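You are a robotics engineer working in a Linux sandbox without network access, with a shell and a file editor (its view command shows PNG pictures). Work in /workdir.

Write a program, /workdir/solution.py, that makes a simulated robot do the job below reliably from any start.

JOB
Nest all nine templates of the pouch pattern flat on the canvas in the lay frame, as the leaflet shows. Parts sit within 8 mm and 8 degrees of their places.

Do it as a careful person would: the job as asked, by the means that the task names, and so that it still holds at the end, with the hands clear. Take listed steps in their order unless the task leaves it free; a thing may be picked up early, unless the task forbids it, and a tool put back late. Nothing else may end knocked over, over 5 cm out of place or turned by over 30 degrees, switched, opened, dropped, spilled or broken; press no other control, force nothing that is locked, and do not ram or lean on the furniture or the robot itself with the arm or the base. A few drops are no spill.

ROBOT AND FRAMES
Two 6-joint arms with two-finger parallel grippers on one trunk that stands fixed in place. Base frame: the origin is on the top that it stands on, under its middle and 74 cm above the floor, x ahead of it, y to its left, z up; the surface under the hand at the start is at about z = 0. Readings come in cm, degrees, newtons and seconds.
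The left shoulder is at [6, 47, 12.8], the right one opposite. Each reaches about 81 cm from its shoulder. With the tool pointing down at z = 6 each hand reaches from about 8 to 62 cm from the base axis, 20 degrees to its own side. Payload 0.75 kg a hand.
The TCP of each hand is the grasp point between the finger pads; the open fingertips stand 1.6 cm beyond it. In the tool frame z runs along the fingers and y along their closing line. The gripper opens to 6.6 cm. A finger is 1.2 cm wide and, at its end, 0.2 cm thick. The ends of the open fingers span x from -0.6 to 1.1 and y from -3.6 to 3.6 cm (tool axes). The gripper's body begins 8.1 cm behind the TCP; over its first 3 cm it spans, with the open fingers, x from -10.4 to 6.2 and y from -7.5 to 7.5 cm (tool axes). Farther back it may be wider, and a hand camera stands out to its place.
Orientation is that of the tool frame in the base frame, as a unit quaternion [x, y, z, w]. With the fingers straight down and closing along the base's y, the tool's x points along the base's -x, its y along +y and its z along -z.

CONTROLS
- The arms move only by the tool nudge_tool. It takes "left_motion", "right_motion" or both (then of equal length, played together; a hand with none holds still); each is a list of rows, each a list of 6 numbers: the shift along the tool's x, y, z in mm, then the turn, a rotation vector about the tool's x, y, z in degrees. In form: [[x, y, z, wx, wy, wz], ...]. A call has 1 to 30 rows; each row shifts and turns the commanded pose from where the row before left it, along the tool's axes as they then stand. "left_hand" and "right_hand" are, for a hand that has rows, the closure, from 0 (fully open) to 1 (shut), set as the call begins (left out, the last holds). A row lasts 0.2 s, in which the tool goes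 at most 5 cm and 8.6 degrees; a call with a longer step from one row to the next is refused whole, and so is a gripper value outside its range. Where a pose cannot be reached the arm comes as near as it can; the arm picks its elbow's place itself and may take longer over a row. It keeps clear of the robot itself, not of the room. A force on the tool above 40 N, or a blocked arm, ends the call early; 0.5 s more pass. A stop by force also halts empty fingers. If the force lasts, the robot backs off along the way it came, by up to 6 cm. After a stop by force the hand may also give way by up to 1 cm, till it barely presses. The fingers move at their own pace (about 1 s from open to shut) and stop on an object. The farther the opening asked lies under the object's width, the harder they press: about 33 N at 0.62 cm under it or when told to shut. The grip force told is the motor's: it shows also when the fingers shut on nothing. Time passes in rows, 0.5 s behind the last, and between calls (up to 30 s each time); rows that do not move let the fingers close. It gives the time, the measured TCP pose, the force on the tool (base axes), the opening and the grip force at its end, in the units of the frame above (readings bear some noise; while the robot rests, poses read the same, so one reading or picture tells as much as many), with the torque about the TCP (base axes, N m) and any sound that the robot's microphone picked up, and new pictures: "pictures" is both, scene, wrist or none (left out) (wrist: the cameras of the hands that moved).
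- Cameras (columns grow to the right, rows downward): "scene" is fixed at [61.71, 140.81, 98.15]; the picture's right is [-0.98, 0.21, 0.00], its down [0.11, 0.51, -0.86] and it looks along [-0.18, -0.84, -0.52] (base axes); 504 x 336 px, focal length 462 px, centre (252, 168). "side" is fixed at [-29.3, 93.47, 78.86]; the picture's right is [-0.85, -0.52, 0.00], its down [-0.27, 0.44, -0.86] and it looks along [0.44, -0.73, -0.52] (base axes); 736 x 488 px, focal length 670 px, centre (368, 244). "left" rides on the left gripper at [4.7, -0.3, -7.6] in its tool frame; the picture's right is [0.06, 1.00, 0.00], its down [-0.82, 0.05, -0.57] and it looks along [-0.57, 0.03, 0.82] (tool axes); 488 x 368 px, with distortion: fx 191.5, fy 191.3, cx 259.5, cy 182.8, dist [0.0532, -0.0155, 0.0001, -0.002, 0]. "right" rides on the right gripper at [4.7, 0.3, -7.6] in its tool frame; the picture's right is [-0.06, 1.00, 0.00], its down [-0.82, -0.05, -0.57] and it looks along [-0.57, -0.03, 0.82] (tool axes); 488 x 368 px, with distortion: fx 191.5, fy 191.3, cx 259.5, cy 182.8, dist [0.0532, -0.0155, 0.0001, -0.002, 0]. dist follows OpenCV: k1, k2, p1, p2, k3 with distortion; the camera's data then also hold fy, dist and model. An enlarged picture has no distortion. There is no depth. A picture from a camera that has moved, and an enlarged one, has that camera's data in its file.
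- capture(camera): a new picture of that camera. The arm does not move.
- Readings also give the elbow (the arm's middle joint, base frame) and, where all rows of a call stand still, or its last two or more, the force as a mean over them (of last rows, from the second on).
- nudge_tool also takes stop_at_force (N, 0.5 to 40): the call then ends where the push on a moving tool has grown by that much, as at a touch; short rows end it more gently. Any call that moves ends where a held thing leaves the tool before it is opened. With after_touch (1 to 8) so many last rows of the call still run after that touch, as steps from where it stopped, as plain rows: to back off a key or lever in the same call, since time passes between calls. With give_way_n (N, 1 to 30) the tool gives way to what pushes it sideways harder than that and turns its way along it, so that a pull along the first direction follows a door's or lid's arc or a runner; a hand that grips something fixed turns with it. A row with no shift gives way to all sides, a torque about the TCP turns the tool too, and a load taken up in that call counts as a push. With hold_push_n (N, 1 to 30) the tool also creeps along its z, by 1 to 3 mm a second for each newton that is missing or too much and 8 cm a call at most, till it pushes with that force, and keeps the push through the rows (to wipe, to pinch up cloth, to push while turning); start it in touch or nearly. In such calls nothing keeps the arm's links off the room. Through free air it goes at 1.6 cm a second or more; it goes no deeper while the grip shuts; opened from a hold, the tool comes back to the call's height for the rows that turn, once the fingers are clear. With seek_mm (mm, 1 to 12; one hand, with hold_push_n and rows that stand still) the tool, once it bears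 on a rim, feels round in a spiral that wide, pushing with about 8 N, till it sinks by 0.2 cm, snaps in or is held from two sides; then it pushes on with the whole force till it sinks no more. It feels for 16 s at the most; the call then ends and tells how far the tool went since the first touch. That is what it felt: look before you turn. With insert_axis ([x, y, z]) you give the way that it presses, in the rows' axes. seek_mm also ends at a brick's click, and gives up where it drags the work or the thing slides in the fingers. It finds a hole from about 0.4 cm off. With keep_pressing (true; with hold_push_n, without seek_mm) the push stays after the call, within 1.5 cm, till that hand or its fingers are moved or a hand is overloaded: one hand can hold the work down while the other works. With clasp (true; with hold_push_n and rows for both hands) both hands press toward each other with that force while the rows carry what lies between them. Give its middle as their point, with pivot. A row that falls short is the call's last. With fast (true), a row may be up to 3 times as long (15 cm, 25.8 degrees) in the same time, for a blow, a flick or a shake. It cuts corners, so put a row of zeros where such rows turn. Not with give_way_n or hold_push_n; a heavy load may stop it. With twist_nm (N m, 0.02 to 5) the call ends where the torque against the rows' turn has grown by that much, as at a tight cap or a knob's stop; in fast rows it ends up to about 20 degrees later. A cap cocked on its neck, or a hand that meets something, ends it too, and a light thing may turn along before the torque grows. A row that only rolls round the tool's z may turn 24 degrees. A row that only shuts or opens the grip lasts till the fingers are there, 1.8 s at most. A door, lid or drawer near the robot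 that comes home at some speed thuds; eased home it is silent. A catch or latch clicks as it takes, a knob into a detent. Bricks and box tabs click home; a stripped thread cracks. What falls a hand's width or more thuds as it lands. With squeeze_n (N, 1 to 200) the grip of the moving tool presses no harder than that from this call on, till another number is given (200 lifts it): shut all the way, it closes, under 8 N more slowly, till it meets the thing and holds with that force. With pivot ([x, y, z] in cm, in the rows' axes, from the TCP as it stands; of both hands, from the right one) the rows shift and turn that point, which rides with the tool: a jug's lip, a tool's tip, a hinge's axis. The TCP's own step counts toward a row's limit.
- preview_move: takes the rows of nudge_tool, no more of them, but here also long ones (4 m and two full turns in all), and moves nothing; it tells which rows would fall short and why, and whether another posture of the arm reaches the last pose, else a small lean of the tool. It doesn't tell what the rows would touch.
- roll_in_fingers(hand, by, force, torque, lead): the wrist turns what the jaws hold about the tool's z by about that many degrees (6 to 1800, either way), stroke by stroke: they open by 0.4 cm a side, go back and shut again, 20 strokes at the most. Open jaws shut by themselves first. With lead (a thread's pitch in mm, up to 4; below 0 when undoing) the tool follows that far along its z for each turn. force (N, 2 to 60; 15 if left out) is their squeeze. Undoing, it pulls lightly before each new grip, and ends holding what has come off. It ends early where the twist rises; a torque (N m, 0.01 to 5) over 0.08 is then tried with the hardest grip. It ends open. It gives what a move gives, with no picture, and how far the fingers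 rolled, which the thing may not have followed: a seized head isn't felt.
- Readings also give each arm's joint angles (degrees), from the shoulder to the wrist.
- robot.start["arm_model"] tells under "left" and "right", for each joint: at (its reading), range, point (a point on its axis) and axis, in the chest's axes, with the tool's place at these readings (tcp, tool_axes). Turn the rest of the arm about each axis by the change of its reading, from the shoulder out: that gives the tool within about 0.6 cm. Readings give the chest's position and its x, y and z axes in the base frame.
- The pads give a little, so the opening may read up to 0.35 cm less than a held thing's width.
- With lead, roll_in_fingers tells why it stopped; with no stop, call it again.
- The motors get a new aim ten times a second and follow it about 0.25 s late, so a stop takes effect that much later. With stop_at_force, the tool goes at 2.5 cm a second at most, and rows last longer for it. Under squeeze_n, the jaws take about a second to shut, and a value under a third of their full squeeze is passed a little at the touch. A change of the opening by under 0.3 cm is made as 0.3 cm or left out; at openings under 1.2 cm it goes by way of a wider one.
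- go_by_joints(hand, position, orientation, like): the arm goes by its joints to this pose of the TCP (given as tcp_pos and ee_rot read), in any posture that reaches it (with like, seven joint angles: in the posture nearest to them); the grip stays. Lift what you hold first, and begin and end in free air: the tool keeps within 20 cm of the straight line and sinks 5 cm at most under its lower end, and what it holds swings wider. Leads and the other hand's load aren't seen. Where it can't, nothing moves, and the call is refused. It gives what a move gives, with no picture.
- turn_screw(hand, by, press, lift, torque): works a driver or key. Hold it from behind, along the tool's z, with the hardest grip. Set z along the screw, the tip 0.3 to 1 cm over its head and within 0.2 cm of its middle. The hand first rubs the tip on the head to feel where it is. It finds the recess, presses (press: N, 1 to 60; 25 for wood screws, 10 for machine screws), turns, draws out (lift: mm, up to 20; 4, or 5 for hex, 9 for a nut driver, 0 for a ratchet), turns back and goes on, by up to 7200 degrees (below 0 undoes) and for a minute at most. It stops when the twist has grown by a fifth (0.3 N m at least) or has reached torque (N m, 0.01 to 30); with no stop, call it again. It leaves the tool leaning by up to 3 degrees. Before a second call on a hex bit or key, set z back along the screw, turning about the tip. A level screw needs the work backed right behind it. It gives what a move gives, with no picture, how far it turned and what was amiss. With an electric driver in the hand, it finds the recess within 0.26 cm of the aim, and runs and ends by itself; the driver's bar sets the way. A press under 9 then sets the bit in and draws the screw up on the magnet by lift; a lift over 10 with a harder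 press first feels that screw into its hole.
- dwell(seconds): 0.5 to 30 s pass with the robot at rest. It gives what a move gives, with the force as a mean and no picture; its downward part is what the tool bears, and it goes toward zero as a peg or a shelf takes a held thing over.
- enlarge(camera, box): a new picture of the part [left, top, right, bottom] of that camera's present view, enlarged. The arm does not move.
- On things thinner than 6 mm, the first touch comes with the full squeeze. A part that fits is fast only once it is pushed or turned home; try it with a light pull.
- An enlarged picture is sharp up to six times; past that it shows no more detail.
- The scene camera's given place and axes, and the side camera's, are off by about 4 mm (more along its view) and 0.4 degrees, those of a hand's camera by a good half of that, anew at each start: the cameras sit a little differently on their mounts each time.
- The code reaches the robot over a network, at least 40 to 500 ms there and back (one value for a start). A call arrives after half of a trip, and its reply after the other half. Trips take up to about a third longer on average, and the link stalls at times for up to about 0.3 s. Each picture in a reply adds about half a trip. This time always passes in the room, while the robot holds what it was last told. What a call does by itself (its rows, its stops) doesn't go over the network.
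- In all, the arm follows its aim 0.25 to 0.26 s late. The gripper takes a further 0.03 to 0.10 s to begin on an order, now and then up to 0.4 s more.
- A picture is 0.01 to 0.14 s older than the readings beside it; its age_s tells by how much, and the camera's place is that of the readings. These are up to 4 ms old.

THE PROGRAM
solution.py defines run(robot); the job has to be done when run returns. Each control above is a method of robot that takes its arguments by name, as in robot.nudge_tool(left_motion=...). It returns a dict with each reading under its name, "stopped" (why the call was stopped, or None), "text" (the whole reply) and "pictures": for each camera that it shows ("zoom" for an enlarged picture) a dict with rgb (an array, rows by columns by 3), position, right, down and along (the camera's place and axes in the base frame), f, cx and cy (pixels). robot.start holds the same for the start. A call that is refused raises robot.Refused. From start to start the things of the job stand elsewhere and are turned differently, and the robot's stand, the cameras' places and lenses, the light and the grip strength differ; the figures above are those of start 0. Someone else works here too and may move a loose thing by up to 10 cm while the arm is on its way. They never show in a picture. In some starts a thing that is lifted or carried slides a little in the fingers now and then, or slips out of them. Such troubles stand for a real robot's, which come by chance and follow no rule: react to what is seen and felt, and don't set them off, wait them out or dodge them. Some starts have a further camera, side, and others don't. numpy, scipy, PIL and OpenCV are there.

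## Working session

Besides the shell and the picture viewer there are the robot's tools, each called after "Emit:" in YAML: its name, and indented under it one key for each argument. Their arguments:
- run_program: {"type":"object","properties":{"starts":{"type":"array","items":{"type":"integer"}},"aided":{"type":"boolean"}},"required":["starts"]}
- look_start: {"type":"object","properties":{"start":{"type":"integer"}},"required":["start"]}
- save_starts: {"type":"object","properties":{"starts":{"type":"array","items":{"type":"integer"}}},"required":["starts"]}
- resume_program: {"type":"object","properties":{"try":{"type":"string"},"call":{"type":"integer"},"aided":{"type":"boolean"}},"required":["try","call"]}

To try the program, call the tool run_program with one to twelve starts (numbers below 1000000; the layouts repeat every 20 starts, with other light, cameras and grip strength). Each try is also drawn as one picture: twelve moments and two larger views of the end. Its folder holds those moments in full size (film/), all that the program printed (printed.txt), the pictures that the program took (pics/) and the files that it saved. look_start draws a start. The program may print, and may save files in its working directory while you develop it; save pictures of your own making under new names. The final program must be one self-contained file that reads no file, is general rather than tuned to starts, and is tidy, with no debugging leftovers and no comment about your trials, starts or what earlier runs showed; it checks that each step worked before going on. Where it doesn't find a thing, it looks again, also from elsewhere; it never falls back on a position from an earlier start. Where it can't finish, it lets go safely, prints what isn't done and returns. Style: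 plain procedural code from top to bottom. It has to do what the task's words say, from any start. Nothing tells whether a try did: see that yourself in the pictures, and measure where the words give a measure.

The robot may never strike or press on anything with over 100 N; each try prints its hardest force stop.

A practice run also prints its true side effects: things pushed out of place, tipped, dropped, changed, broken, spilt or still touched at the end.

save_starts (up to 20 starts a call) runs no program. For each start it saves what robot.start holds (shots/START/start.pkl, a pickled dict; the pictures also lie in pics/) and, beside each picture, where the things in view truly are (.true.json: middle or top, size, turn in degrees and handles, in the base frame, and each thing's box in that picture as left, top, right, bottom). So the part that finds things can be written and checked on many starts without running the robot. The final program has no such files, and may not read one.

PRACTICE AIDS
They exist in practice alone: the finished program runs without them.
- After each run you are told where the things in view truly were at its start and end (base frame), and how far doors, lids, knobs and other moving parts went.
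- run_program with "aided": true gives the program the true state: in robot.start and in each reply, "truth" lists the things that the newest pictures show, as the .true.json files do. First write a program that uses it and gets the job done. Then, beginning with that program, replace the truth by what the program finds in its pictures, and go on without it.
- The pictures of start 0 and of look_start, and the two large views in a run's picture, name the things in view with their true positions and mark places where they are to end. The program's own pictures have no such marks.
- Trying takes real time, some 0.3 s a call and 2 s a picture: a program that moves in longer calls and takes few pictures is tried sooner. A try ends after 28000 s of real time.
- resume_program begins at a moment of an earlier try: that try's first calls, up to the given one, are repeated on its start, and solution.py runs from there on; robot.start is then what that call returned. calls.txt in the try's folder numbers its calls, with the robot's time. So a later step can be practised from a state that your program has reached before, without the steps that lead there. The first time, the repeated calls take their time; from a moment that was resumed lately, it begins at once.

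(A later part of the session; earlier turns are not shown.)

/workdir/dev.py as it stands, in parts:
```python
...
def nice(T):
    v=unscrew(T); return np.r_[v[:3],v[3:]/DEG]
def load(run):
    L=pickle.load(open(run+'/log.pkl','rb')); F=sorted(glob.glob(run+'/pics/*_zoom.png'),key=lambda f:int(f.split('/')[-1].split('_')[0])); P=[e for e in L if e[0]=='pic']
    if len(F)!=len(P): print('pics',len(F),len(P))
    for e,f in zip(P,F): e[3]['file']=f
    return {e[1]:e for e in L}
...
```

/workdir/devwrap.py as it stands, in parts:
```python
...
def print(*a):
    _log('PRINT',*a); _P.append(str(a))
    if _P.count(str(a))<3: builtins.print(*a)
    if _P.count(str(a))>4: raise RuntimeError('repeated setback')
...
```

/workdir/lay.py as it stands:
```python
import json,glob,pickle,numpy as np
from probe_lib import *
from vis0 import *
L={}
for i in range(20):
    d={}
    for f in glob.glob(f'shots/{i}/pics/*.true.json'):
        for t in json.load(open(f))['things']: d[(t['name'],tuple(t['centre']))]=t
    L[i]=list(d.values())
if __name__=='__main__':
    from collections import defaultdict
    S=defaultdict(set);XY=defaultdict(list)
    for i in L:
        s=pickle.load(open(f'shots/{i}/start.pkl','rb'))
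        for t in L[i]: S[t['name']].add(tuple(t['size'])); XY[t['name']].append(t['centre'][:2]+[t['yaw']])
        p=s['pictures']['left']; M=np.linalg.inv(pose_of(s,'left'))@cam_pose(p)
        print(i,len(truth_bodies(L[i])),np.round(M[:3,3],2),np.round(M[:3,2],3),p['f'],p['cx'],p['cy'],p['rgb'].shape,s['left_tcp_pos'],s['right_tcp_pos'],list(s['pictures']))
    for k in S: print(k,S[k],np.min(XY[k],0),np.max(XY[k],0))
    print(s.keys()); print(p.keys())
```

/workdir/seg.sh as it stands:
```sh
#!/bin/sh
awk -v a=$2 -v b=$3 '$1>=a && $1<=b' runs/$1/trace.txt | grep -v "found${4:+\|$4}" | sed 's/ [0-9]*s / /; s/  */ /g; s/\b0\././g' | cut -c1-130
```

View /workdir/tmp/m.png

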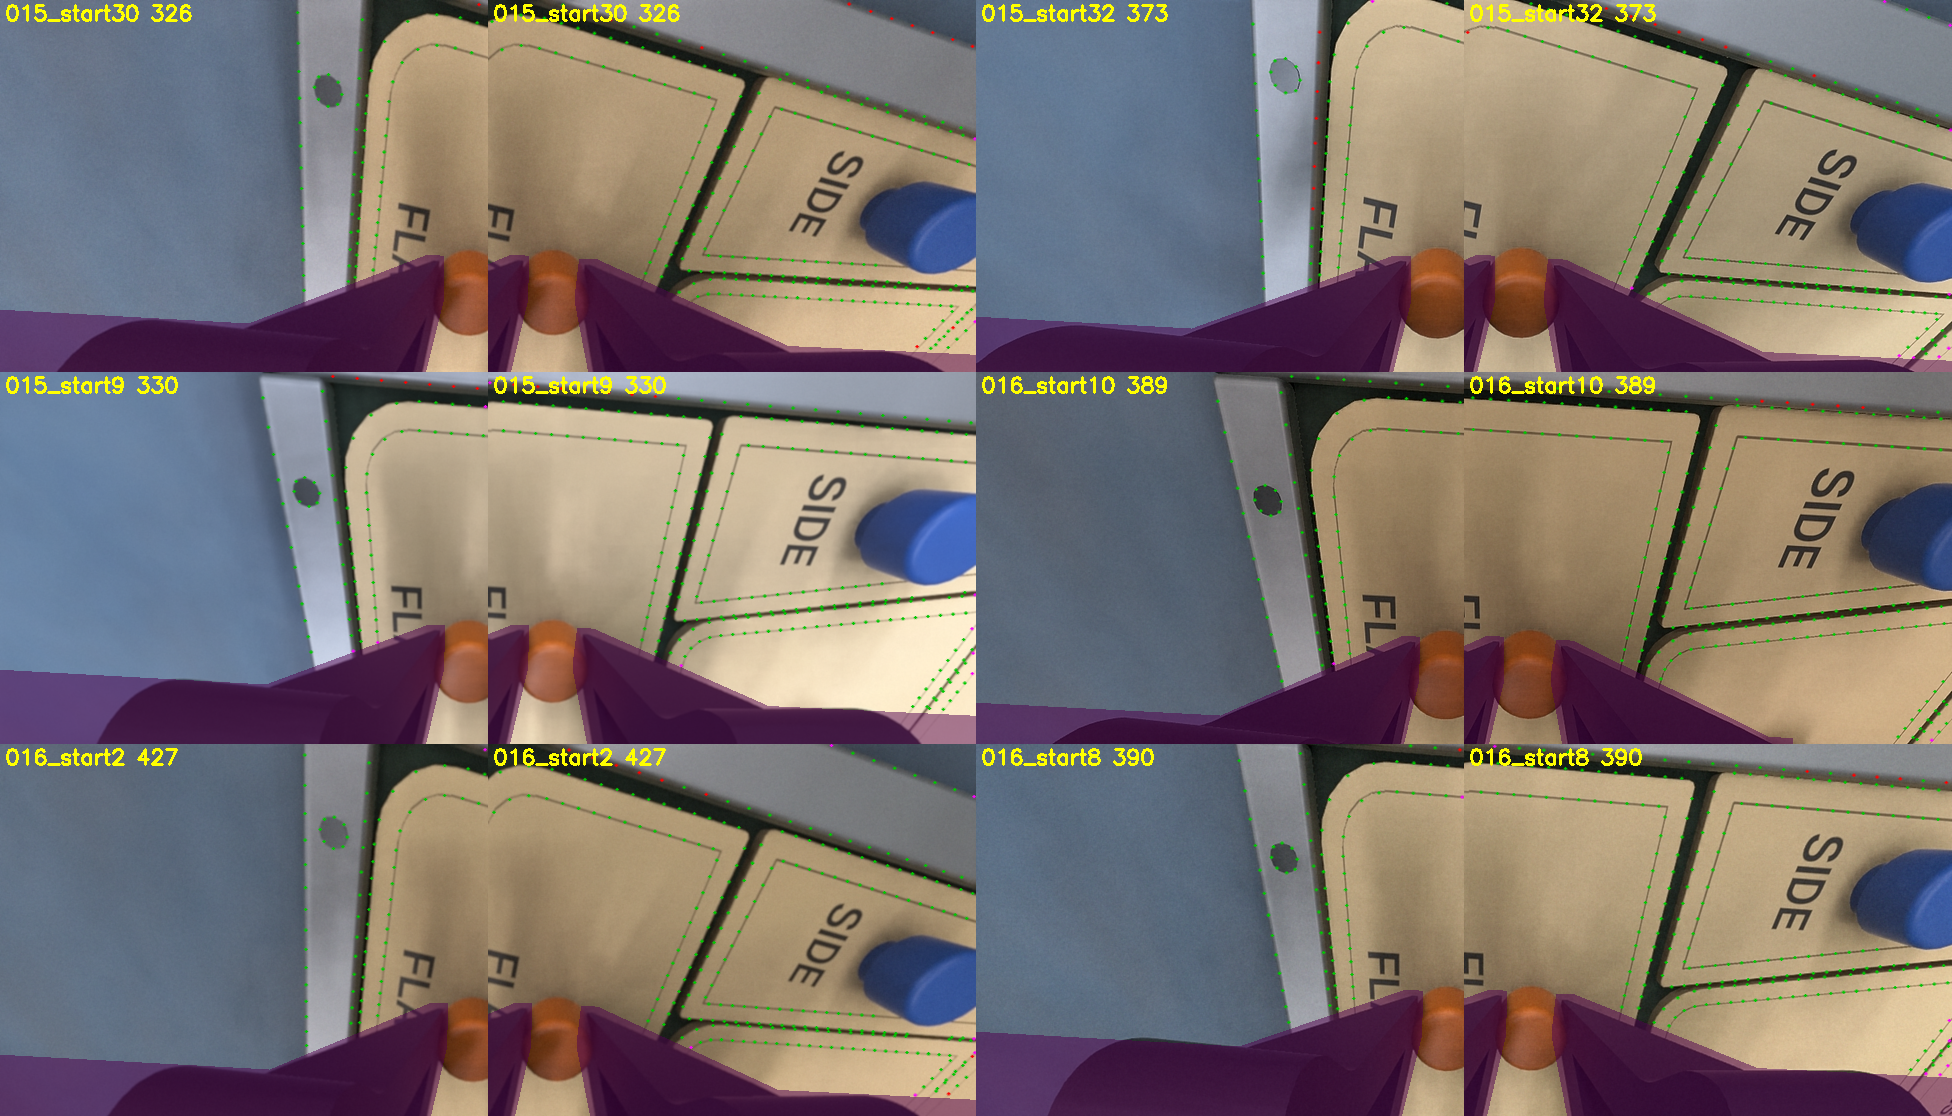

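```bash
cd /workdir && ./seg.sh 017_start11 204 262 'settle' | cut -c1-150 | head -32; python - <<'E'
exec(open('dev.py').read())
run='runs/017_start11'; L=load(run)
for n in range(339,362):
    e=L[n]
    if e[0]=='pic': print(n,'hand',nice(e[4]['pose']['left']),[(t['name'][:4],t['centre'],t['tilt']) for t in e[5] if 'body' in t['name']])
    else: print(n,e[2]['left_tcp_pos'],e[2]['left_contact_force'],e[2]['left_joint angles'],e[2]['left_opening'])
E
grep -m1 "STOP None" runs/017_start11/trace.txt
```

```text
204 look r d [ .13 -.24 .1 -.47 .09 -.28] fr89w gu0w fa84w si1100w si2100 so100 fr88 gu0 fa84 gu100w
204 PICK right body pitch 0 head -60
207 look r d [ .18 -.02 .11 .44 -.24 -.04] bo90w fr91w fa100w si197 gu100 so100 bo90 fr89
209 look r d [-.05 -.02 -.04 -.1 -.02 .03] bo98 gu100 fr91 si1100 fa100 fr92
214 look r d [-.01 -.01 -.04 -.04 .05 . ] bo95 gu100
215 held 1.63
215 LOWER body 
217 STOP stopped in row 21 (right hand): the held thing left the tool; the commanded pose is now the measured one joints allow a t
217 FORGET body
218 PRINT the right hand was stopped: stopped in row 21 (right hand): the held thing left the tool; the commanded pose is now the 
218 search [24.28 1.21 22. ]
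221 look l d [ .01 -.13 -.08 .09 -.1 .05] fr97w gu70 fa71 si2100 ta93 gu69 fa69 gu100w fa92 fa92
221 PICK left body pitch 0 head 30
224 look l d [-.41 .1 -.09 -.53 .54 .18] bo99w fr100 fa100 gu100 si2100 so100 ta100
226 look l d [-. .05 .06 -.09 -.01 .02] bo100 si2100 ta73 fr100 fa100 gu100 ta76
231 look l d [-.01 -.03 -.01 -.06 .05 .04] bo99 fr100 fa100 gu100
232 held 1.63
232 PRINT FRAME SHIFT 3.9
232 LOWER body 
235 look l d [-. . . -. -. -.] bo98 fr39w bo98 gu57w fa28w fr41w gu59w fa28w
241 FORGET face
241 look l d [ . . -. -. . .] bo35 bo10 bo100 bo100 gu36w bo100 fa37w bo100 fr29w gu34w fa30w fr33w fa51w fa54w fa46w fa53w fa51w 
241 bring z1.00 off 1.19 [-.06 .05 .37 6.42 -9.58 .4 ] gap .63 h -.18 2.67
247 look l d [ 1.17 -1.99 .14 .39 -.41 -2.61] bo32 bo13 bo100 bo100 gu100w bo100 bo100 fr100w
247 bring z1.00 off 2.60 [-.1 -2.16 .41 6.57 -9.8 3.49] gap .76 h -.18 2.72
253 look l d [-.64 -.38 -.02 .42 .08 .09] bo74 bo19 bo100 bo100 gu100w bo100 bo100 fr97w
253 bring z1.00 off 1.46 [ .13 -.43 -.12 2.07 -5.36 6.64] gap .24 h .14 1.47
259 look l d [ .08 .15 .05 .09 .03 -.02] bo100 bo100 gu100w bo100 bo100 fr100w fr63 fr63
259 bring z1.00 off .82 [-.71 -.04 -.32 -.51 -.1 .74] gap -.04 h .63 .73
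339 hand [ 0.37 -2.07 -0.11  1.99 -2.87 -4.23] [('body', [20.0, 5.7, 4.1], 14)]
340 [21.14, 5.95, 10.06] [-0.5, 0.1, 1.3] [81.5, 6.5, 0.0, 115.6, -44.1, 39.7, -88.1] 1.63
341 [23.66, 0.42, 8.32] [0.5, -0.3, 0.5] [70.1, 12.4, 0.0, 123.4, -169.6, 12.7, 3.7] 1.63
342 hand [ 0.37 -2.14 -0.6   3.36 -2.27 -4.97] [('body', [24.3, 0.3, 7.7], 14)]
343 [23.18, 0.44, 7.91] [-2.1, 3.5, 0.7] [70.2, 12.5, 0.0, 123.5, -174.4, 11.6, 10.1] 1.63
344 [22.94, 0.48, 11.81] [-1.2, -0.9, -3.7] [70.3, 7.0, 0.0, 120.7, -160.8, 2.2, -3.4] 1.63
345 [22.91, 0.59, 11.4] [-0.2, 0.6, 0.9] [70.3, 7.3, 0.0, 121.0, -159.5, 2.2, -4.4] 1.63
346 [23.34, 0.27, 8.39] [0.8, -0.7, -3.5] [74.9, 13.1, 0.0, 123.3, -134.9, 18.8, -39.8] 1.63
347 hand [-0.69 -0.48 -0.69 -0.93 -1.95 -5.01] [('body', [23.8, 0.0, 7.8], 3)]
348 [23.36, -0.01, 5.36] [-0.2, 8.6, 16.2] [74.4, 18.1, 0.0, 124.0, -148.3, 23.1, -25.8] 1.63
349 [23.36, -0.23, 5.53] [-0.3, 5.0, 12.0] [74.3, 18.3, 0.0, 123.9, -150.5, 23.5, -23.7] 1.63
350 [23.36, -0.25, 5.43] [-0.2, 8.3, 14.6] [74.2, 18.4, 0.0, 123.7, -150.7, 23.1, -23.5] 1.63
351 [23.44, -0.28, 5.43] [-1.2, 8.0, 12.8] [74.2, 18.4, 0.0, 123.7, -150.5, 23.1, -23.6] 1.63
352 [23.38, -0.38, 5.53] [-1.4, 3.1, 8.1] [74.1, 18.4, 0.0, 123.7, -151.9, 23.4, -22.2] 1.63
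353 [23.15, -0.02, 9.38] [-0.6, -0.7, -3.5] [74.1, 11.8, 0.0, 122.8, -138.7, 16.0, -36.5] 1.63
354 [23.1, 0.1, 9.0] [0.0, -1.1, 1.3] [74.1, 12.1, 0.0, 122.8, -138.0, 15.7, -37.3] 1.63
355 [23.93, -0.02, 8.71] [0.0, -1.1, -2.0] [73.8, 13.2, 0.0, 122.1, -135.4, 17.1, -39.7] 1.63
356 hand [-0.66 -0.39 -0.73 -0.5  -1.68 -5.07] [('body', [24.4, -0.3, 8.1], 3)]
357 [23.13, -0.22, 5.3] [-1.4, 6.2, 8.9] [74.8, 18.3, 0.0, 123.5, -147.0, 22.5, -27.0] 1.63
358 [23.04, -0.42, 5.21] [-2.8, 8.9, 11.3] [74.6, 18.5, 0.0, 123.2, -148.8, 21.8, -25.8] 1.63
359 [23.34, -0.55, 5.3] [-1.2, 4.5, 9.2] [74.4, 18.8, 0.0, 122.9, -149.0, 22.3, -25.3] 1.63
360 [23.44, -0.48, 5.34] [-1.7, 2.6, 6.9] [74.4, 18.7, 0.0, 123.0, -148.3, 22.5, -25.7] 1.63
361 [23.53, -0.4, 5.49] [-1.3, 2.5, 7.9] [74.0, 18.6, 0.0, 123.5, -151.4, 23.4, -21.8] 1.63
343 774s STOP None .1; right_joint angles: [57.5, 21.1, 0.0, 62.5, 5.4, 87.2, -30.8]; right_elbow: [14.79, -33.21, 38.7]; left joints allow a turn about the tool's z of: [180.0, -160.0]; chest position: [0.0, 0.0, 12.8]; chest axes: [[1.0, 0.0, 0.0], [0.0, 1.0, 0.0], [0.0, 0.0, 1.0]]
```

```bash
cd /workdir && wc -l src/*.py && cat build.sh ed.py
```

```text
  171 src/a_geometry.py
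  373 src/b_sight.py
  160 src/c_find.py
  171 src/d_move.py
  196 src/e_plan.py
  360 src/f_job.py
 1431 total
#!/bin/sh
cd /workdir; cat src/[a-f]_*.py > solution.py
[ "$1" = final ] || cat devwrap.py >> solution.py
python -m py_compile solution.py && wc -l solution.py
def sub(f,a,b,end=None):
    f='/workdir/src/'+[x for x in __import__('os').listdir('/workdir/src') if x[0]==f][0]
    s=open(f).read(); assert s.count(a)==1,(s.count(a),a)
    if end is not None: a=s[s.index(a):s.index(end,s.index(a)) if end else None]
    open(f,'w').write(s.replace(a,b))
```

```bash
cd /workdir && cat src/a_*.py src/b_*.py
```

```text
"""Nest the nine templates of the pouch pattern in the lay frame.

Lengths are in cm. Poses are 4 x 4 matrices. A template's origin is on its top
face under the knob; the frame's origin is in its middle, level with the rails.
"""
import cv2
import numpy as np
from numpy.linalg import inv, norm
from scipy.spatial.transform import Rotation

DEG = np.pi / 180

# ---------------------------------------------------------------- the things

# Corners of each outline as x, y, corner radius.
CORNERS = {
    "tab": [(-2.8, -1.8, .15), (1.2, -1.8, .15), (2.8, 0, .15), (1.2, 1.8, .15), (-2.8, 1.8, .15)],
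    "gusset": [(-12, -1.8, .8), (12, -1.8, .8), (12, 1.8, .8), (-12, 1.8, .8)],
    "face": [(-4.3, -4.7, 1.4), (4.3, -4.7, 1.4), (5.9, 4.7, .15), (-5.9, 4.7, .15)],
    "side": [(-2, -4.7, .15), (2.8, -4.7, .15), (1.2, 4.7, .15), (-2, 4.7, .15)],
    "body": [(-6.3, -4.7, .15), (6.3, -4.7, .15), (4.7, 4.7, .15), (-4.7, 4.7, .15)],
    "pocket": [(-3.4, -1.4, .15), (0, -3.2, .15), (3.4, -1.4, .15), (3.4, 3.2, .15), (-3.4, 3.2, .15)],
    "sole": [(-5.9, -3.2, 1.6), (5.9, -3.2, 1.6), (5.9, 3.2, 1.6), (-5.9, 3.2, 1.6)],
    "flap": [(-5.4, -3.2, 1.6), (5.4, -3.2, 3.2), (5.4, 3.2, .15), (-5.4, 3.2, .15)],
}
# The leaflet's lay: x, y and turn in the frame, and the step that adds the part.
LAY = {
    "gusset": (-2.9, 8.1, 0, 2),
    "tab": (12.1, 8.1, 0, 2),
    "side 1": (-12.9, 1.4, 0, 3),
    "face": (-5.6, 1.4, 0, 3),
    "side 2": (12.9, 1.4, 180, 4),
    "body": (5.2, 1.4, 0, 4),
    "pocket": (11.5, -6.7, 0, 5),
    "sole": (2.0, -6.7, 0, 5),
    "flap": (-9.5, -6.7, 0, 5),
}
SAME_BOTH_WAYS = ("gusset", "sole")
THICKNESS = .4
SEAM_INSET = .5
KNOB_RADIUS, KNOB_TOP = .9, 2.3
FRAME_INNER, FRAME_OUTER = np.array([15.1, 10.1]), np.array([16.5, 11.5])
SCREWS, SCREW_RADIUS = [(x, y) for x in (-13, 0, 13) for y in (-10.8, 10.8)], .3
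CHAMFER = .1
RAIL_TOP, CANVAS, BOARD = 1.8, 1.24, .7

# ------------------------------------------------------------------ the robot

SHOULDER = {"left": np.array([6, 47, 12.8]), "right": np.array([6, -47, 12.8])}
UPPER_ARM, FOREARM, WRIST = np.hypot(30, 6), 30.0, 20.0
HANDS = tuple(SHOULDER)
SIDE = {"left": 1, "right": -1}


# ------------------------------------------------------------------- geometry

def screw(step):
    """The pose for a shift and a rotation vector."""
    matrix = np.eye(4)
    matrix[:3, :3] = Rotation.from_rotvec(step[3:]).as_matrix()
    matrix[:3, 3] = step[:3]
    return matrix


def unscrew(matrix):
    return np.r_[matrix[:3, 3], Rotation.from_matrix(matrix[:3, :3]).as_rotvec()]


def shift(x=0., y=0., z=0., yaw=0.):
    return screw([x, y, z, 0, 0, yaw * DEG])


def pointing(x, y, z, heading, pitch):
    """A tool pose with the fingers down, leaning toward the heading by pitch."""
    return shift(x, y, z, heading) @ screw([0, 0, 0, 0, (180 - pitch) * DEG, 0])


def yaw_of(matrix):
    return np.degrees(np.arctan2(-matrix[..., 0, 1], matrix[..., 1, 1]))


def wrap(degrees):
    return (degrees + 180) % 360 - 180


def carry(matrix, points):
    return points @ matrix[:3, :3].T + matrix[:3, 3]


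def kind(name):
    return name.split()[0]


def outline(corners, inset=0.):
    """The polygon of a template, each corner an arc of four pieces."""
    points = []
    for i, (x, y, radius) in enumerate(corners):
        corner = np.array([x, y])
        before = corner - corners[i - 1][:2]
        after = corners[(i + 1) % len(corners)][:2] - corner
        before, after = before / norm(before), after / norm(after)
        turn = np.arccos(before @ after)
        radius = max(radius, inset + .01)
        middle = corner + radius * (np.array([-before[1], before[0]]) - before * np.tan(turn / 2))
        angles = np.arctan2(-before[0], before[1]) + np.linspace(0, turn, 5)
        points += [(*(middle + (radius - inset) * np.array([np.cos(a), np.sin(a)])), 0) for a in angles]
    return np.array(points)


def rectangle(half):
    return np.array([(-1, -1, 0), (1, -1, 0), (1, 1, 0), (-1, 1, 0)]) * (*half, 0)


def square(half, pitch):
    steps = np.arange(-half, half + pitch / 2, pitch)
    return np.array([(x, y) for x in steps for y in steps])


def outward(polygon):
    sides = np.roll(polygon, -1, axis=0) - polygon
    normals = np.cross(sides, (0, 0, 1))
    return normals / norm(normals, axis=1, keepdims=True)


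def beyond(polygon, points):
    """How far points lie outside a convex polygon; below zero inside it."""
    normals = outward(polygon)[:, :2]
    return (points[..., :2] @ normals.T - (normals * polygon[:, :2]).sum(1)).max(-1)


def gap(moving, fixed, shifts):
    """The gap between two convex polygons, for each shift of the first."""
    axes = np.vstack([outward(fixed), -outward(moving)])[:, :2]
    apart = (moving[:, :2] @ axes.T).min(0) - (fixed[:, :2] @ axes.T).max(0)
    return (apart + shifts @ axes.T).max(1)


OUTLINE = {name: outline(corners) for name, corners in CORNERS.items()}


def turning(axis, angles):
    return Rotation.from_rotvec(np.multiply.outer(angles, np.eye(3)[axis])).as_matrix()


def arm_angles(hand, tool):
    """Joint angles (radians) for tool poses; the elbow's is 0 out of reach."""
    x, y, z = (tool[..., :3, 3] - WRIST * tool[..., :3, 2] - SHOULDER[hand]).T
    bend = (x * x + y * y + z * z - UPPER_ARM ** 2 - FOREARM ** 2) / (2 * UPPER_ARM * FOREARM)
    elbow = np.arccos(np.clip(bend, -1, 1))
    waist = np.arctan2(y, x)
    shoulder = np.arctan2(np.hypot(x, y), z) - np.arctan2(FOREARM * np.sin(elbow), UPPER_ARM + FOREARM * np.cos(elbow))
    rest = turning(1, -shoulder - elbow) @ turning(2, -waist) @ tool[..., :3, :3]
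    return np.stack([waist, shoulder, elbow, np.arctan2(rest[..., 1, 2], rest[..., 0, 2]),
                     np.arccos(np.clip(rest[..., 2, 2], -1, 1)), np.arctan2(rest[..., 2, 1], -rest[..., 2, 0])], -1)


def arm_pose(hand, angles):
    waist, shoulder, elbow, roll, pitch, spin = angles
    upper = turning(2, waist) @ turning(1, shoulder)
    lower = upper @ turning(1, elbow)
    tool = np.eye(4)
    tool[:3, :3] = lower @ turning(2, roll) @ turning(1, pitch) @ turning(2, spin)
    tool[:3, 3] = SHOULDER[hand] + UPPER_ARM * upper[:, 2] + FOREARM * lower[:, 2] + WRIST * tool[:3, 2]
    return tool


def leverage(hand, tool):
    """How a turn of each joint moves the tool, in the tool's axes."""
    angles = arm_angles(hand, tool)
    back = inv(arm_pose(hand, angles))
    return np.transpose([unscrew(back @ arm_pose(hand, angles + nudge)) for nudge in 1e-4 * np.eye(6)]) / 1e-4


# ------------------------------------------------- what is known, and how well

class Setback(Exception):
    """A step did not work; the job goes on from what can be seen."""


class Sightings(dict):
    def __missing__(self, name):
        raise Setback(f"the {name} is not where it was")


# One filter holds every pose with their joint covariance. A hand's entry is
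# the correction of its reading, which changes with the posture by the offsets
# of its joints. A held template's entry is relative to its tool.
SLOT = {name: slice(6 * i, 6 * i + 6) for i, name in enumerate((*HANDS, "frame", *LAY, "left arm", "right arm"))}
pose = Sightings()
holder, last_seen, mount, reading, opening = {}, {}, {}, {}, {}
joint_offsets = {hand: np.zeros(6) for hand in HANDS}
doubt = np.zeros((6 * len(SLOT), 6 * len(SLOT)))
chance = np.random.default_rng(0)


def spread(across, height, tilt, yaw):
    """A covariance from standard deviations in cm and degrees."""
    return np.diag(np.square([across, across, height, tilt * DEG, tilt * DEG, yaw * DEG]))


def believe(name, matrix, covariance):
    pose[name] = matrix
    doubt[SLOT[name], :] = doubt[:, SLOT[name]] = 0
    doubt[SLOT[name], SLOT[name]] = covariance


def loosen(name, covariance):
    doubt[SLOT[name], SLOT[name]] += covariance


def turn_round(name):
    """Describe a thing that looks the same both ways by its other way."""
    pose[name] = pose[name] @ shift(yaw=180)
    signs = np.ones(len(doubt))
    signs[SLOT[name]] = -1, -1, 1, -1, -1, 1
    doubt[:] *= np.outer(signs, signs)


def absorb(jacobian, weight, pull, noise):
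    """Take in a measurement given as an information matrix and vector."""
    gain = doubt @ jacobian.T @ inv(np.eye(len(pull)) + weight @ (jacobian @ doubt @ jacobian.T + noise))
    change = gain @ pull
    doubt[:] -= gain @ weight @ jacobian @ doubt
    doubt[:] = (doubt + doubt.T) / 2
    for name in pose:
        pose[name] = pose[name] @ screw(change[SLOT[name]])
    for hand in HANDS:
        joint_offsets[hand] += change[SLOT[hand + " arm"]]


def drift(hand, before, after):
    """Carry a hand's correction from one reading to the next; the farther apart, the less it holds."""
    step = unscrew(inv(before) @ after)
    way = norm(step[:3]) + norm(step[3:]) / DEG / 3
    if way < .05:
        return
    change, spreading = leverage(hand, after) - leverage(hand, before), np.eye(len(doubt))
    pose[hand] = pose[hand] @ screw(change @ joint_offsets[hand])
    spreading[SLOT[hand], SLOT[hand + " arm"]] = change
    doubt[:] = spreading @ doubt @ spreading.T
    length, angle = min(.02 + .01 * way, .25), min(.1 + .025 * way, .6)
    loosen(hand, spread(length, length, angle, angle))
    if way > 15:
        # The fingertips stay within some millimetres of where they are read.
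        weight = np.eye(3) / .7 ** 2
        absorb(np.eye(len(doubt))[SLOT[hand]][:3], weight, -weight @ pose[hand][:3, 3], 0)


def tool(hand):
    return reading[hand] @ pose[hand]


def where(name):
    return tool(holder[name]) @ pose[name] if name in holder else pose[name]


def things():
    return [name for name in ("frame", *LAY) if name in pose]


def unknown():
    return [name for name in ("frame", *LAY) if name not in pose]


def whereabouts():
    """Where each template is or was last seen."""
    return {name: where(name) if name in pose else last_seen[name] for name in LAY if name in {*pose, *last_seen}}


def held(hand):
    return next((name for name in holder if holder[name] == hand), None)


def forget(name):
    last_seen[name] = where(name)
    del pose[name]
    holder.pop(name, None)


# ------------------------------------------------------------------- pictures

OUTER, SEAM, SCREW = range(3)


def along(path, spacing, sort=OUTER, first=0):
    """Rows of point, direction, sort of edge and the side's number. Edges are dark on their right."""
    rows = []
    for side, (start, end) in enumerate(zip(path, path[1:]), first):
        length = norm(end - start)
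        count = int(length / spacing + .2)
        rows += [(*(start + (end - start) * (i + .5) / count), *(end - start) / length, sort, side)
                 for i in range(count)]
    return np.array(rows)


def around(polygon, spacing, sort=OUTER, first=0):
    return along(np.vstack([polygon, polygon[:1]]), spacing, sort, first)


def screw_head(x, y, side):
    angles = np.arange(8) * np.pi / 4
    return [(x + SCREW_RADIUS * c, y + SCREW_RADIUS * s, 0, s, -c, 0, SCREW, side)
            for c, s in zip(np.cos(angles), np.sin(angles))]


def finger(side, gape):
    """A finger's contour as its camera sees it, from the back over the tip."""
    contour = np.array([(2, 30, -3.6), (1.87, 2.1, -3.6), (.72, .2, 1.62), (.72, 0, 1.62), (-.3, 0, 1.62),
                        (-2.9, .85, -5.1), (-9, 30, -7)])
    return (contour + (0, gape / 2, 0)) * (1, side, 1)


EDGES = {name: np.vstack([around(OUTLINE[name], .35), around(outline(corners, SEAM_INSET), .35, SEAM, 30)])
         for name, corners in CORNERS.items()}
EDGES["frame"] = np.vstack([around(rectangle(FRAME_OUTER - CHAMFER / 2) - (0, 0, CHAMFER / 2), .5),
                            around(rectangle(FRAME_INNER + CHAMFER / 2)[::-1] - (0, 0, CHAMFER / 2), .5, OUTER, 4),
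                            *(screw_head(x, y, 8 + i) for i, (x, y) in enumerate(SCREWS))])


def project(view, points):
    return view["focal"] * points[..., :2] / np.maximum(points[..., 2:], .5) + view["centre"]


def sample(image, pixels):
    grid = np.clip(pixels, -9, 9999).astype(np.float32)
    return cv2.remap(image, grid, None, cv2.INTER_LINEAR, borderValue=(np.nan,) * 3)


def nominal_mount(hand):
    side, matrix = SIDE[hand], np.eye(4)
    axes = [(.06 * side, .9982, 0), (-.8168, .0491 * side, -.5748), (-.5738, .0345 * side, .8183)]
    matrix[:3, :3] = Rotation.from_matrix(np.transpose(axes)).as_matrix()
    matrix[:3, 3] = 4.7, -.3 * side, -7.6
    return matrix


def make_view(hand, picture, blank_fingers=True):
    """An undistorted picture from a hand's camera, ready for measuring."""
    rgb = cv2.GaussianBlur(picture["rgb"].astype(np.float32), (0, 0), .7)
    view = {"hand": hand, "rgb": rgb, "focal": picture["f"], "centre": np.array([picture["cx"], picture["cy"]]) - .5}
    if blank_fingers:
        mask = np.zeros(rgb.shape[:2], np.uint8)
        for side in (-1, 1):
            contour = project(view, carry(inv(mount[hand]), finger(side, opening[hand])))
            cv2.fillPoly(mask, [np.int32(contour)], 1)
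        rgb[cv2.dilate(mask, np.ones((11, 11))) > 0] = np.nan
    view["grey"] = rgb.mean(2)
    return view


def eye(view):
    return tool(view["hand"]) @ mount[view["hand"]]


def seen_from(view, name):
    """A thing's pose in the camera, and how it depends on the filter's entries."""
    hand = view["hand"]
    jacobian = np.zeros((6, len(doubt)))
    jacobian[:, SLOT[name]] = np.eye(6)
    if holder.get(name) != hand:
        back = inv(where(name)) @ tool(hand)
        turn = back[:3, :3]
        jacobian[:, SLOT[hand]] = -np.block([[turn, np.cross(back[:3, 3], turn.T).T], [np.zeros((3, 3)), turn]])
    return inv(eye(view)) @ where(name), jacobian


def hidden(view, name, points):
    """Which of a thing's points, given in the camera, other things cover."""
    covered = np.zeros(len(points), bool)
    for other in things():
        back = inv(seen_from(view, other)[0])
        local, origin = carry(back, points), back[:3, 3]
        for level in (0,) if other == "frame" else (-THICKNESS, 0, .8, 1.5, KNOB_TOP):
            if other == name and level <= 0:
                continue
            share = (level - local[:, 2]) / (origin[2] - local[:, 2])
            crossing = (local + share[:, None] * (origin - local))[:, :2]
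            if other == "frame":
                inside = (abs(crossing) < FRAME_OUTER).all(1) & (abs(crossing) > FRAME_INNER - .03).any(1)
            elif level > 0:
                inside = norm(crossing, axis=1) < KNOB_RADIUS + .2
            else:
                inside = beyond(OUTLINE[kind(other)], crossing) < .2
            covered |= inside & (share < 1) & (share * (origin[2] - local[:, 2]) > .2)
    return covered


def linearise(view, edges, placed):
    """Pixels and normals of edge points, and how a small step moves them."""
    points, directions = carry(placed, edges[:, :3]), edges[:, 3:6] @ placed[:3, :3].T
    pixels = project(view, points)
    tangents = project(view, points + .01 * directions) - pixels
    normals = tangents[:, ::-1] * (-1, 1) / (norm(tangents, axis=1, keepdims=True) + 1e-9)
    slope = np.c_[normals, -(normals * points[:, :2]).sum(1) / points[:, 2]] * view["focal"] / points[:, 2:]
    slope = slope @ placed[:3, :3]
    return pixels, normals, np.c_[slope, np.cross(edges[:, :3], slope)]


def contrast(view, pixels, normals, sorts, reach):
    """Along each normal: the strength of edge or seam peaks, their offsets, and whether it shows."""
    steps = np.arange(-reach - 3, reach + 4)
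    grid = pixels[:, None] + steps[:, None] * normals[:, None]
    profile = np.mean([sample(view["grey"], grid + k * normals[:, None, ::-1] * (1, -1)) for k in (-2, 0, 2)], 0)
    left, middle, right = profile[:, :-4], profile[:, 2:-2], profile[:, 4:]
    fall, sorts = profile[:, 1:-3] - profile[:, 3:-1], sorts[:, None]
    # A screw's head may be darker than its rail or shine brighter.
    response = np.select([sorts == SEAM, sorts == SCREW], [(left + right) / 2 - middle, abs(fall)], fall)
    height = np.where(sorts == SEAM, 2 * (np.minimum(left, right) - middle), response) / (left + 20)
    before, here, after = response[:, :-2], response[:, 1:-1], response[:, 2:]
    height = np.where((here >= before) & (here > after) & (height[:, 1:-1] > .012), height[:, 1:-1], 0)
    offsets = steps[3:-3] + np.nan_to_num((before - after) / np.minimum(2 * (before - 2 * here + after), -1e-6))
    return height / (height + .04), offsets, np.isfinite((before + after)[:, reach])


def scatter(view, edges, guess, covariance):
    """The step from a guess that puts most edge points on edges, by ever narrower random trials."""
    step, prior, rows = np.zeros(6), inv(covariance), np.arange(len(edges))
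    for _ in range(14):
        pixels, normals, slope = linearise(view, edges, guess @ screw(step))
        unsure = np.sqrt(((slope @ covariance) * slope).sum(1))
        if np.percentile(unsure, 97) < 1.2:
            break
        reach = int(np.clip(3 * unsure.max(), 4, 90))
        strength = contrast(view, pixels, normals, edges[:, 6], reach)[0]
        peaks = np.argsort(-strength)[:, :8, None]
        nearness = np.exp(-.5 * ((peaks - np.arange(2 * reach + 1)) / np.maximum(unsure / 3, 1)[:, None, None]) ** 2)
        votes = (strength[rows[:, None, None], peaks] * nearness).max(1)
        votes[:, [0, -1]] = 0
        trials = chance.standard_normal((2500, 6)) @ np.linalg.cholesky(covariance).T
        trials[0] = 0
        score = votes[rows, np.clip(np.rint(trials @ slope.T).astype(int) + reach, 0, 2 * reach)].sum(1)
        best = trials[np.argsort(((trials + step) @ prior * (trials + step)).sum(1) / 2 - score)[:40]]
        step = step + best[0]
        covariance = .12 * covariance + .75 * np.cov(best.T)
    return step


def match(view, edges, slack, guess, covariance):
    """Fit edges to a picture, first by trying many steps and then by least squares.

    Gives the step from the guess, its information matrix and vector, and for
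    each edge point 1 if found, 0 if missing and NaN if it does not show.
    """
    seam, rows = edges[:, 6] == SEAM, np.arange(len(edges))
    step, prior = scatter(view, edges, guess, covariance), inv(covariance)
    sides = edges[:, 7:] == np.unique(edges[:, 7])
    for reach in (5, 4, 3):
        pixels, normals, slope = linearise(view, edges, guess @ screw(step))
        strength, offsets, shows = contrast(view, pixels, normals, edges[:, 6], reach)
        best = np.argmax(strength * np.exp(-.5 * (np.arange(-reach, reach + 1) * 1.5 / reach) ** 2), 1)
        strength, offsets = strength[rows, best], offsets[rows, best]
        aims = offsets + slope @ step
        # Further unknowns: how far bright areas bleed over their edges, and how far each side lies off.
        vague = np.hypot(.12, slack * norm(slope[:, :3], axis=1))
        design = np.c_[slope, .4 * ~seam, sides * vague[:, None]]
        misses = offsets
        for tolerance in (reach / 2, reach / 3, .8):
            weights = 2 * strength / (1 + (misses / (2 * tolerance)) ** 2) ** 2
            weight, pull = design.T @ (design * weights[:, None]), design.T @ (weights * aims)
            others = np.linalg.solve(weight[6:, 6:] + np.eye(len(pull) - 6), np.c_[weight[6:, :6], pull[6:]])
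            weight, pull = weight[:6, :6] - weight[:6, 6:] @ others[:, :6], pull[:6] - weight[:6, 6:] @ others[:, 6]
            step = np.linalg.solve(weight + prior, pull)
            misses = aims - design @ np.r_[step, others[:, 6] - others[:, :6] @ step]
    found = (strength > 0) & (abs(misses) < 1) & (abs(aims - slope @ step) < 1.3 + 2 * vague)
    return step, weight, pull, np.where(shows, found, np.nan)


def showing(view, name):
    """The edge points of a thing that should show, and how far (cm) each may lie off across the sight."""
    placed = seen_from(view, name)[0]
    edges = EDGES[kind(name)].copy()
    sight = inv(placed)[:3, 3] - edges[:, :3]
    steepness = sight[:, 2] / norm(sight, axis=1)
    scale = view["focal"] / np.maximum(carry(placed, edges[:, :3])[:, 2], .5)
    slack = np.full(len(edges), CHAMFER / 2 if name == "frame" else .012)
    if name != "frame":
        # Where a template's flank shows too narrow to tell apart, the edge lies between its top and foot.
        flank = THICKNESS * (sight * np.cross(edges[:, 3:6], (0, 0, 1))).sum(1) / norm(sight, axis=1)
        merged = np.clip((5 - flank * scale) / 2, 0, 1) * (flank > 0) * (edges[:, 6] == OUTER)
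        edges[:, 2] -= merged * THICKNESS / 3
        slack += merged * flank / 3
    points = carry(placed, edges[:, :3])
    keep = (points[:, 2] > 3) & (steepness > .35)
    keep &= scale * steepness > np.choose(edges[:, 6].astype(int), [3 if name == "frame" else 4, 12, 8])
    keep &= np.isfinite(sample(view["grey"], project(view, points)[None])[0])
    if keep.any():
        keep &= ~hidden(view, name, points)
    return edges[keep], slack[keep]


def abutting(name, edges):
    """Which edge points lie so near a neighbour's edge that no gap need show."""
    points = carry(where(name), edges[:, :3])
    near = [abs(beyond(OUTLINE[kind(other)], carry(inv(there), points))) < .15
            for other, there in whereabouts().items() if other != name]
    return np.any(near, 0) & (edges[:, 6] == OUTER) & (name != "frame")


def fit(view, name, hint=0, tries=3):
    """The share of a thing's edges found, whether to distrust it for a wide search, and the measurement.

    None if too little of it is in view. The hint is information on the pose
    that narrows the search and no more.
    """
    edges, slack = showing(view, name)
    guess, jacobian = seen_from(view, name)
    noise = spread(.012, .02, .08, .04)
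    search = inv(inv(jacobian @ doubt @ jacobian.T + noise) + hint)
    pixels, _, slope = linearise(view, edges, guess)
    length = np.cumsum(np.minimum(norm(np.diff(pixels, axis=0, prepend=-9), axis=1), 4.01))
    apart = (np.diff(length // 4, prepend=-1) > 0) | (edges[:, 6] == SCREW)
    if apart.sum() < 12:
        return None
    edges, slack = edges[apart], slack[apart]
    wide = np.median(((slope @ search) * slope).sum(1)) > 3 ** 2
    risky, excused, best = wide and name not in holder, abutting(name, edges), None
    for _ in range(tries if wide else 1):
        step, weight, pull, found = match(view, edges, slack, guess, search)
        counts = np.isfinite(found) & ((found > 0) | ~excused)
        if counts.sum() < (24 if risky else 12):
            continue
        outer = found[counts & (edges[:, 6] == OUTER)]
        share = max(found[counts].mean(), outer.mean() if len(outer) >= 30 else 0)
        if knob_shows(view, name, guess @ screw(step)) is False:
            share = 0
        if best is None or share > best[0]:
            best = share, risky, (jacobian, weight, pull, noise)
        if share > .97:
            break
    return best


def fit_mount(view):
    """Set where a hand's camera sits relative to its open fingers; True if they were found."""
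    hand, edges = view["hand"], []
    for side in (-1, 1):
        back, outer, upper, lower, heel = finger(side, opening[hand])[1:6]
        tip = np.array([outer + .4 * (back - outer), outer, upper, lower, lower + .35 * (heel - lower)])
        edges.extend(along(tip[::-side], .1, OUTER, 2 * side))
    step, _, _, found = match(view, np.array(edges), 0, inv(mount[hand]), spread(.3, .4, .02, .02))
    if np.nansum(found) < .8 * len(edges):
        return False
    mount[hand] = inv(screw(step)) @ mount[hand]
    return True
```

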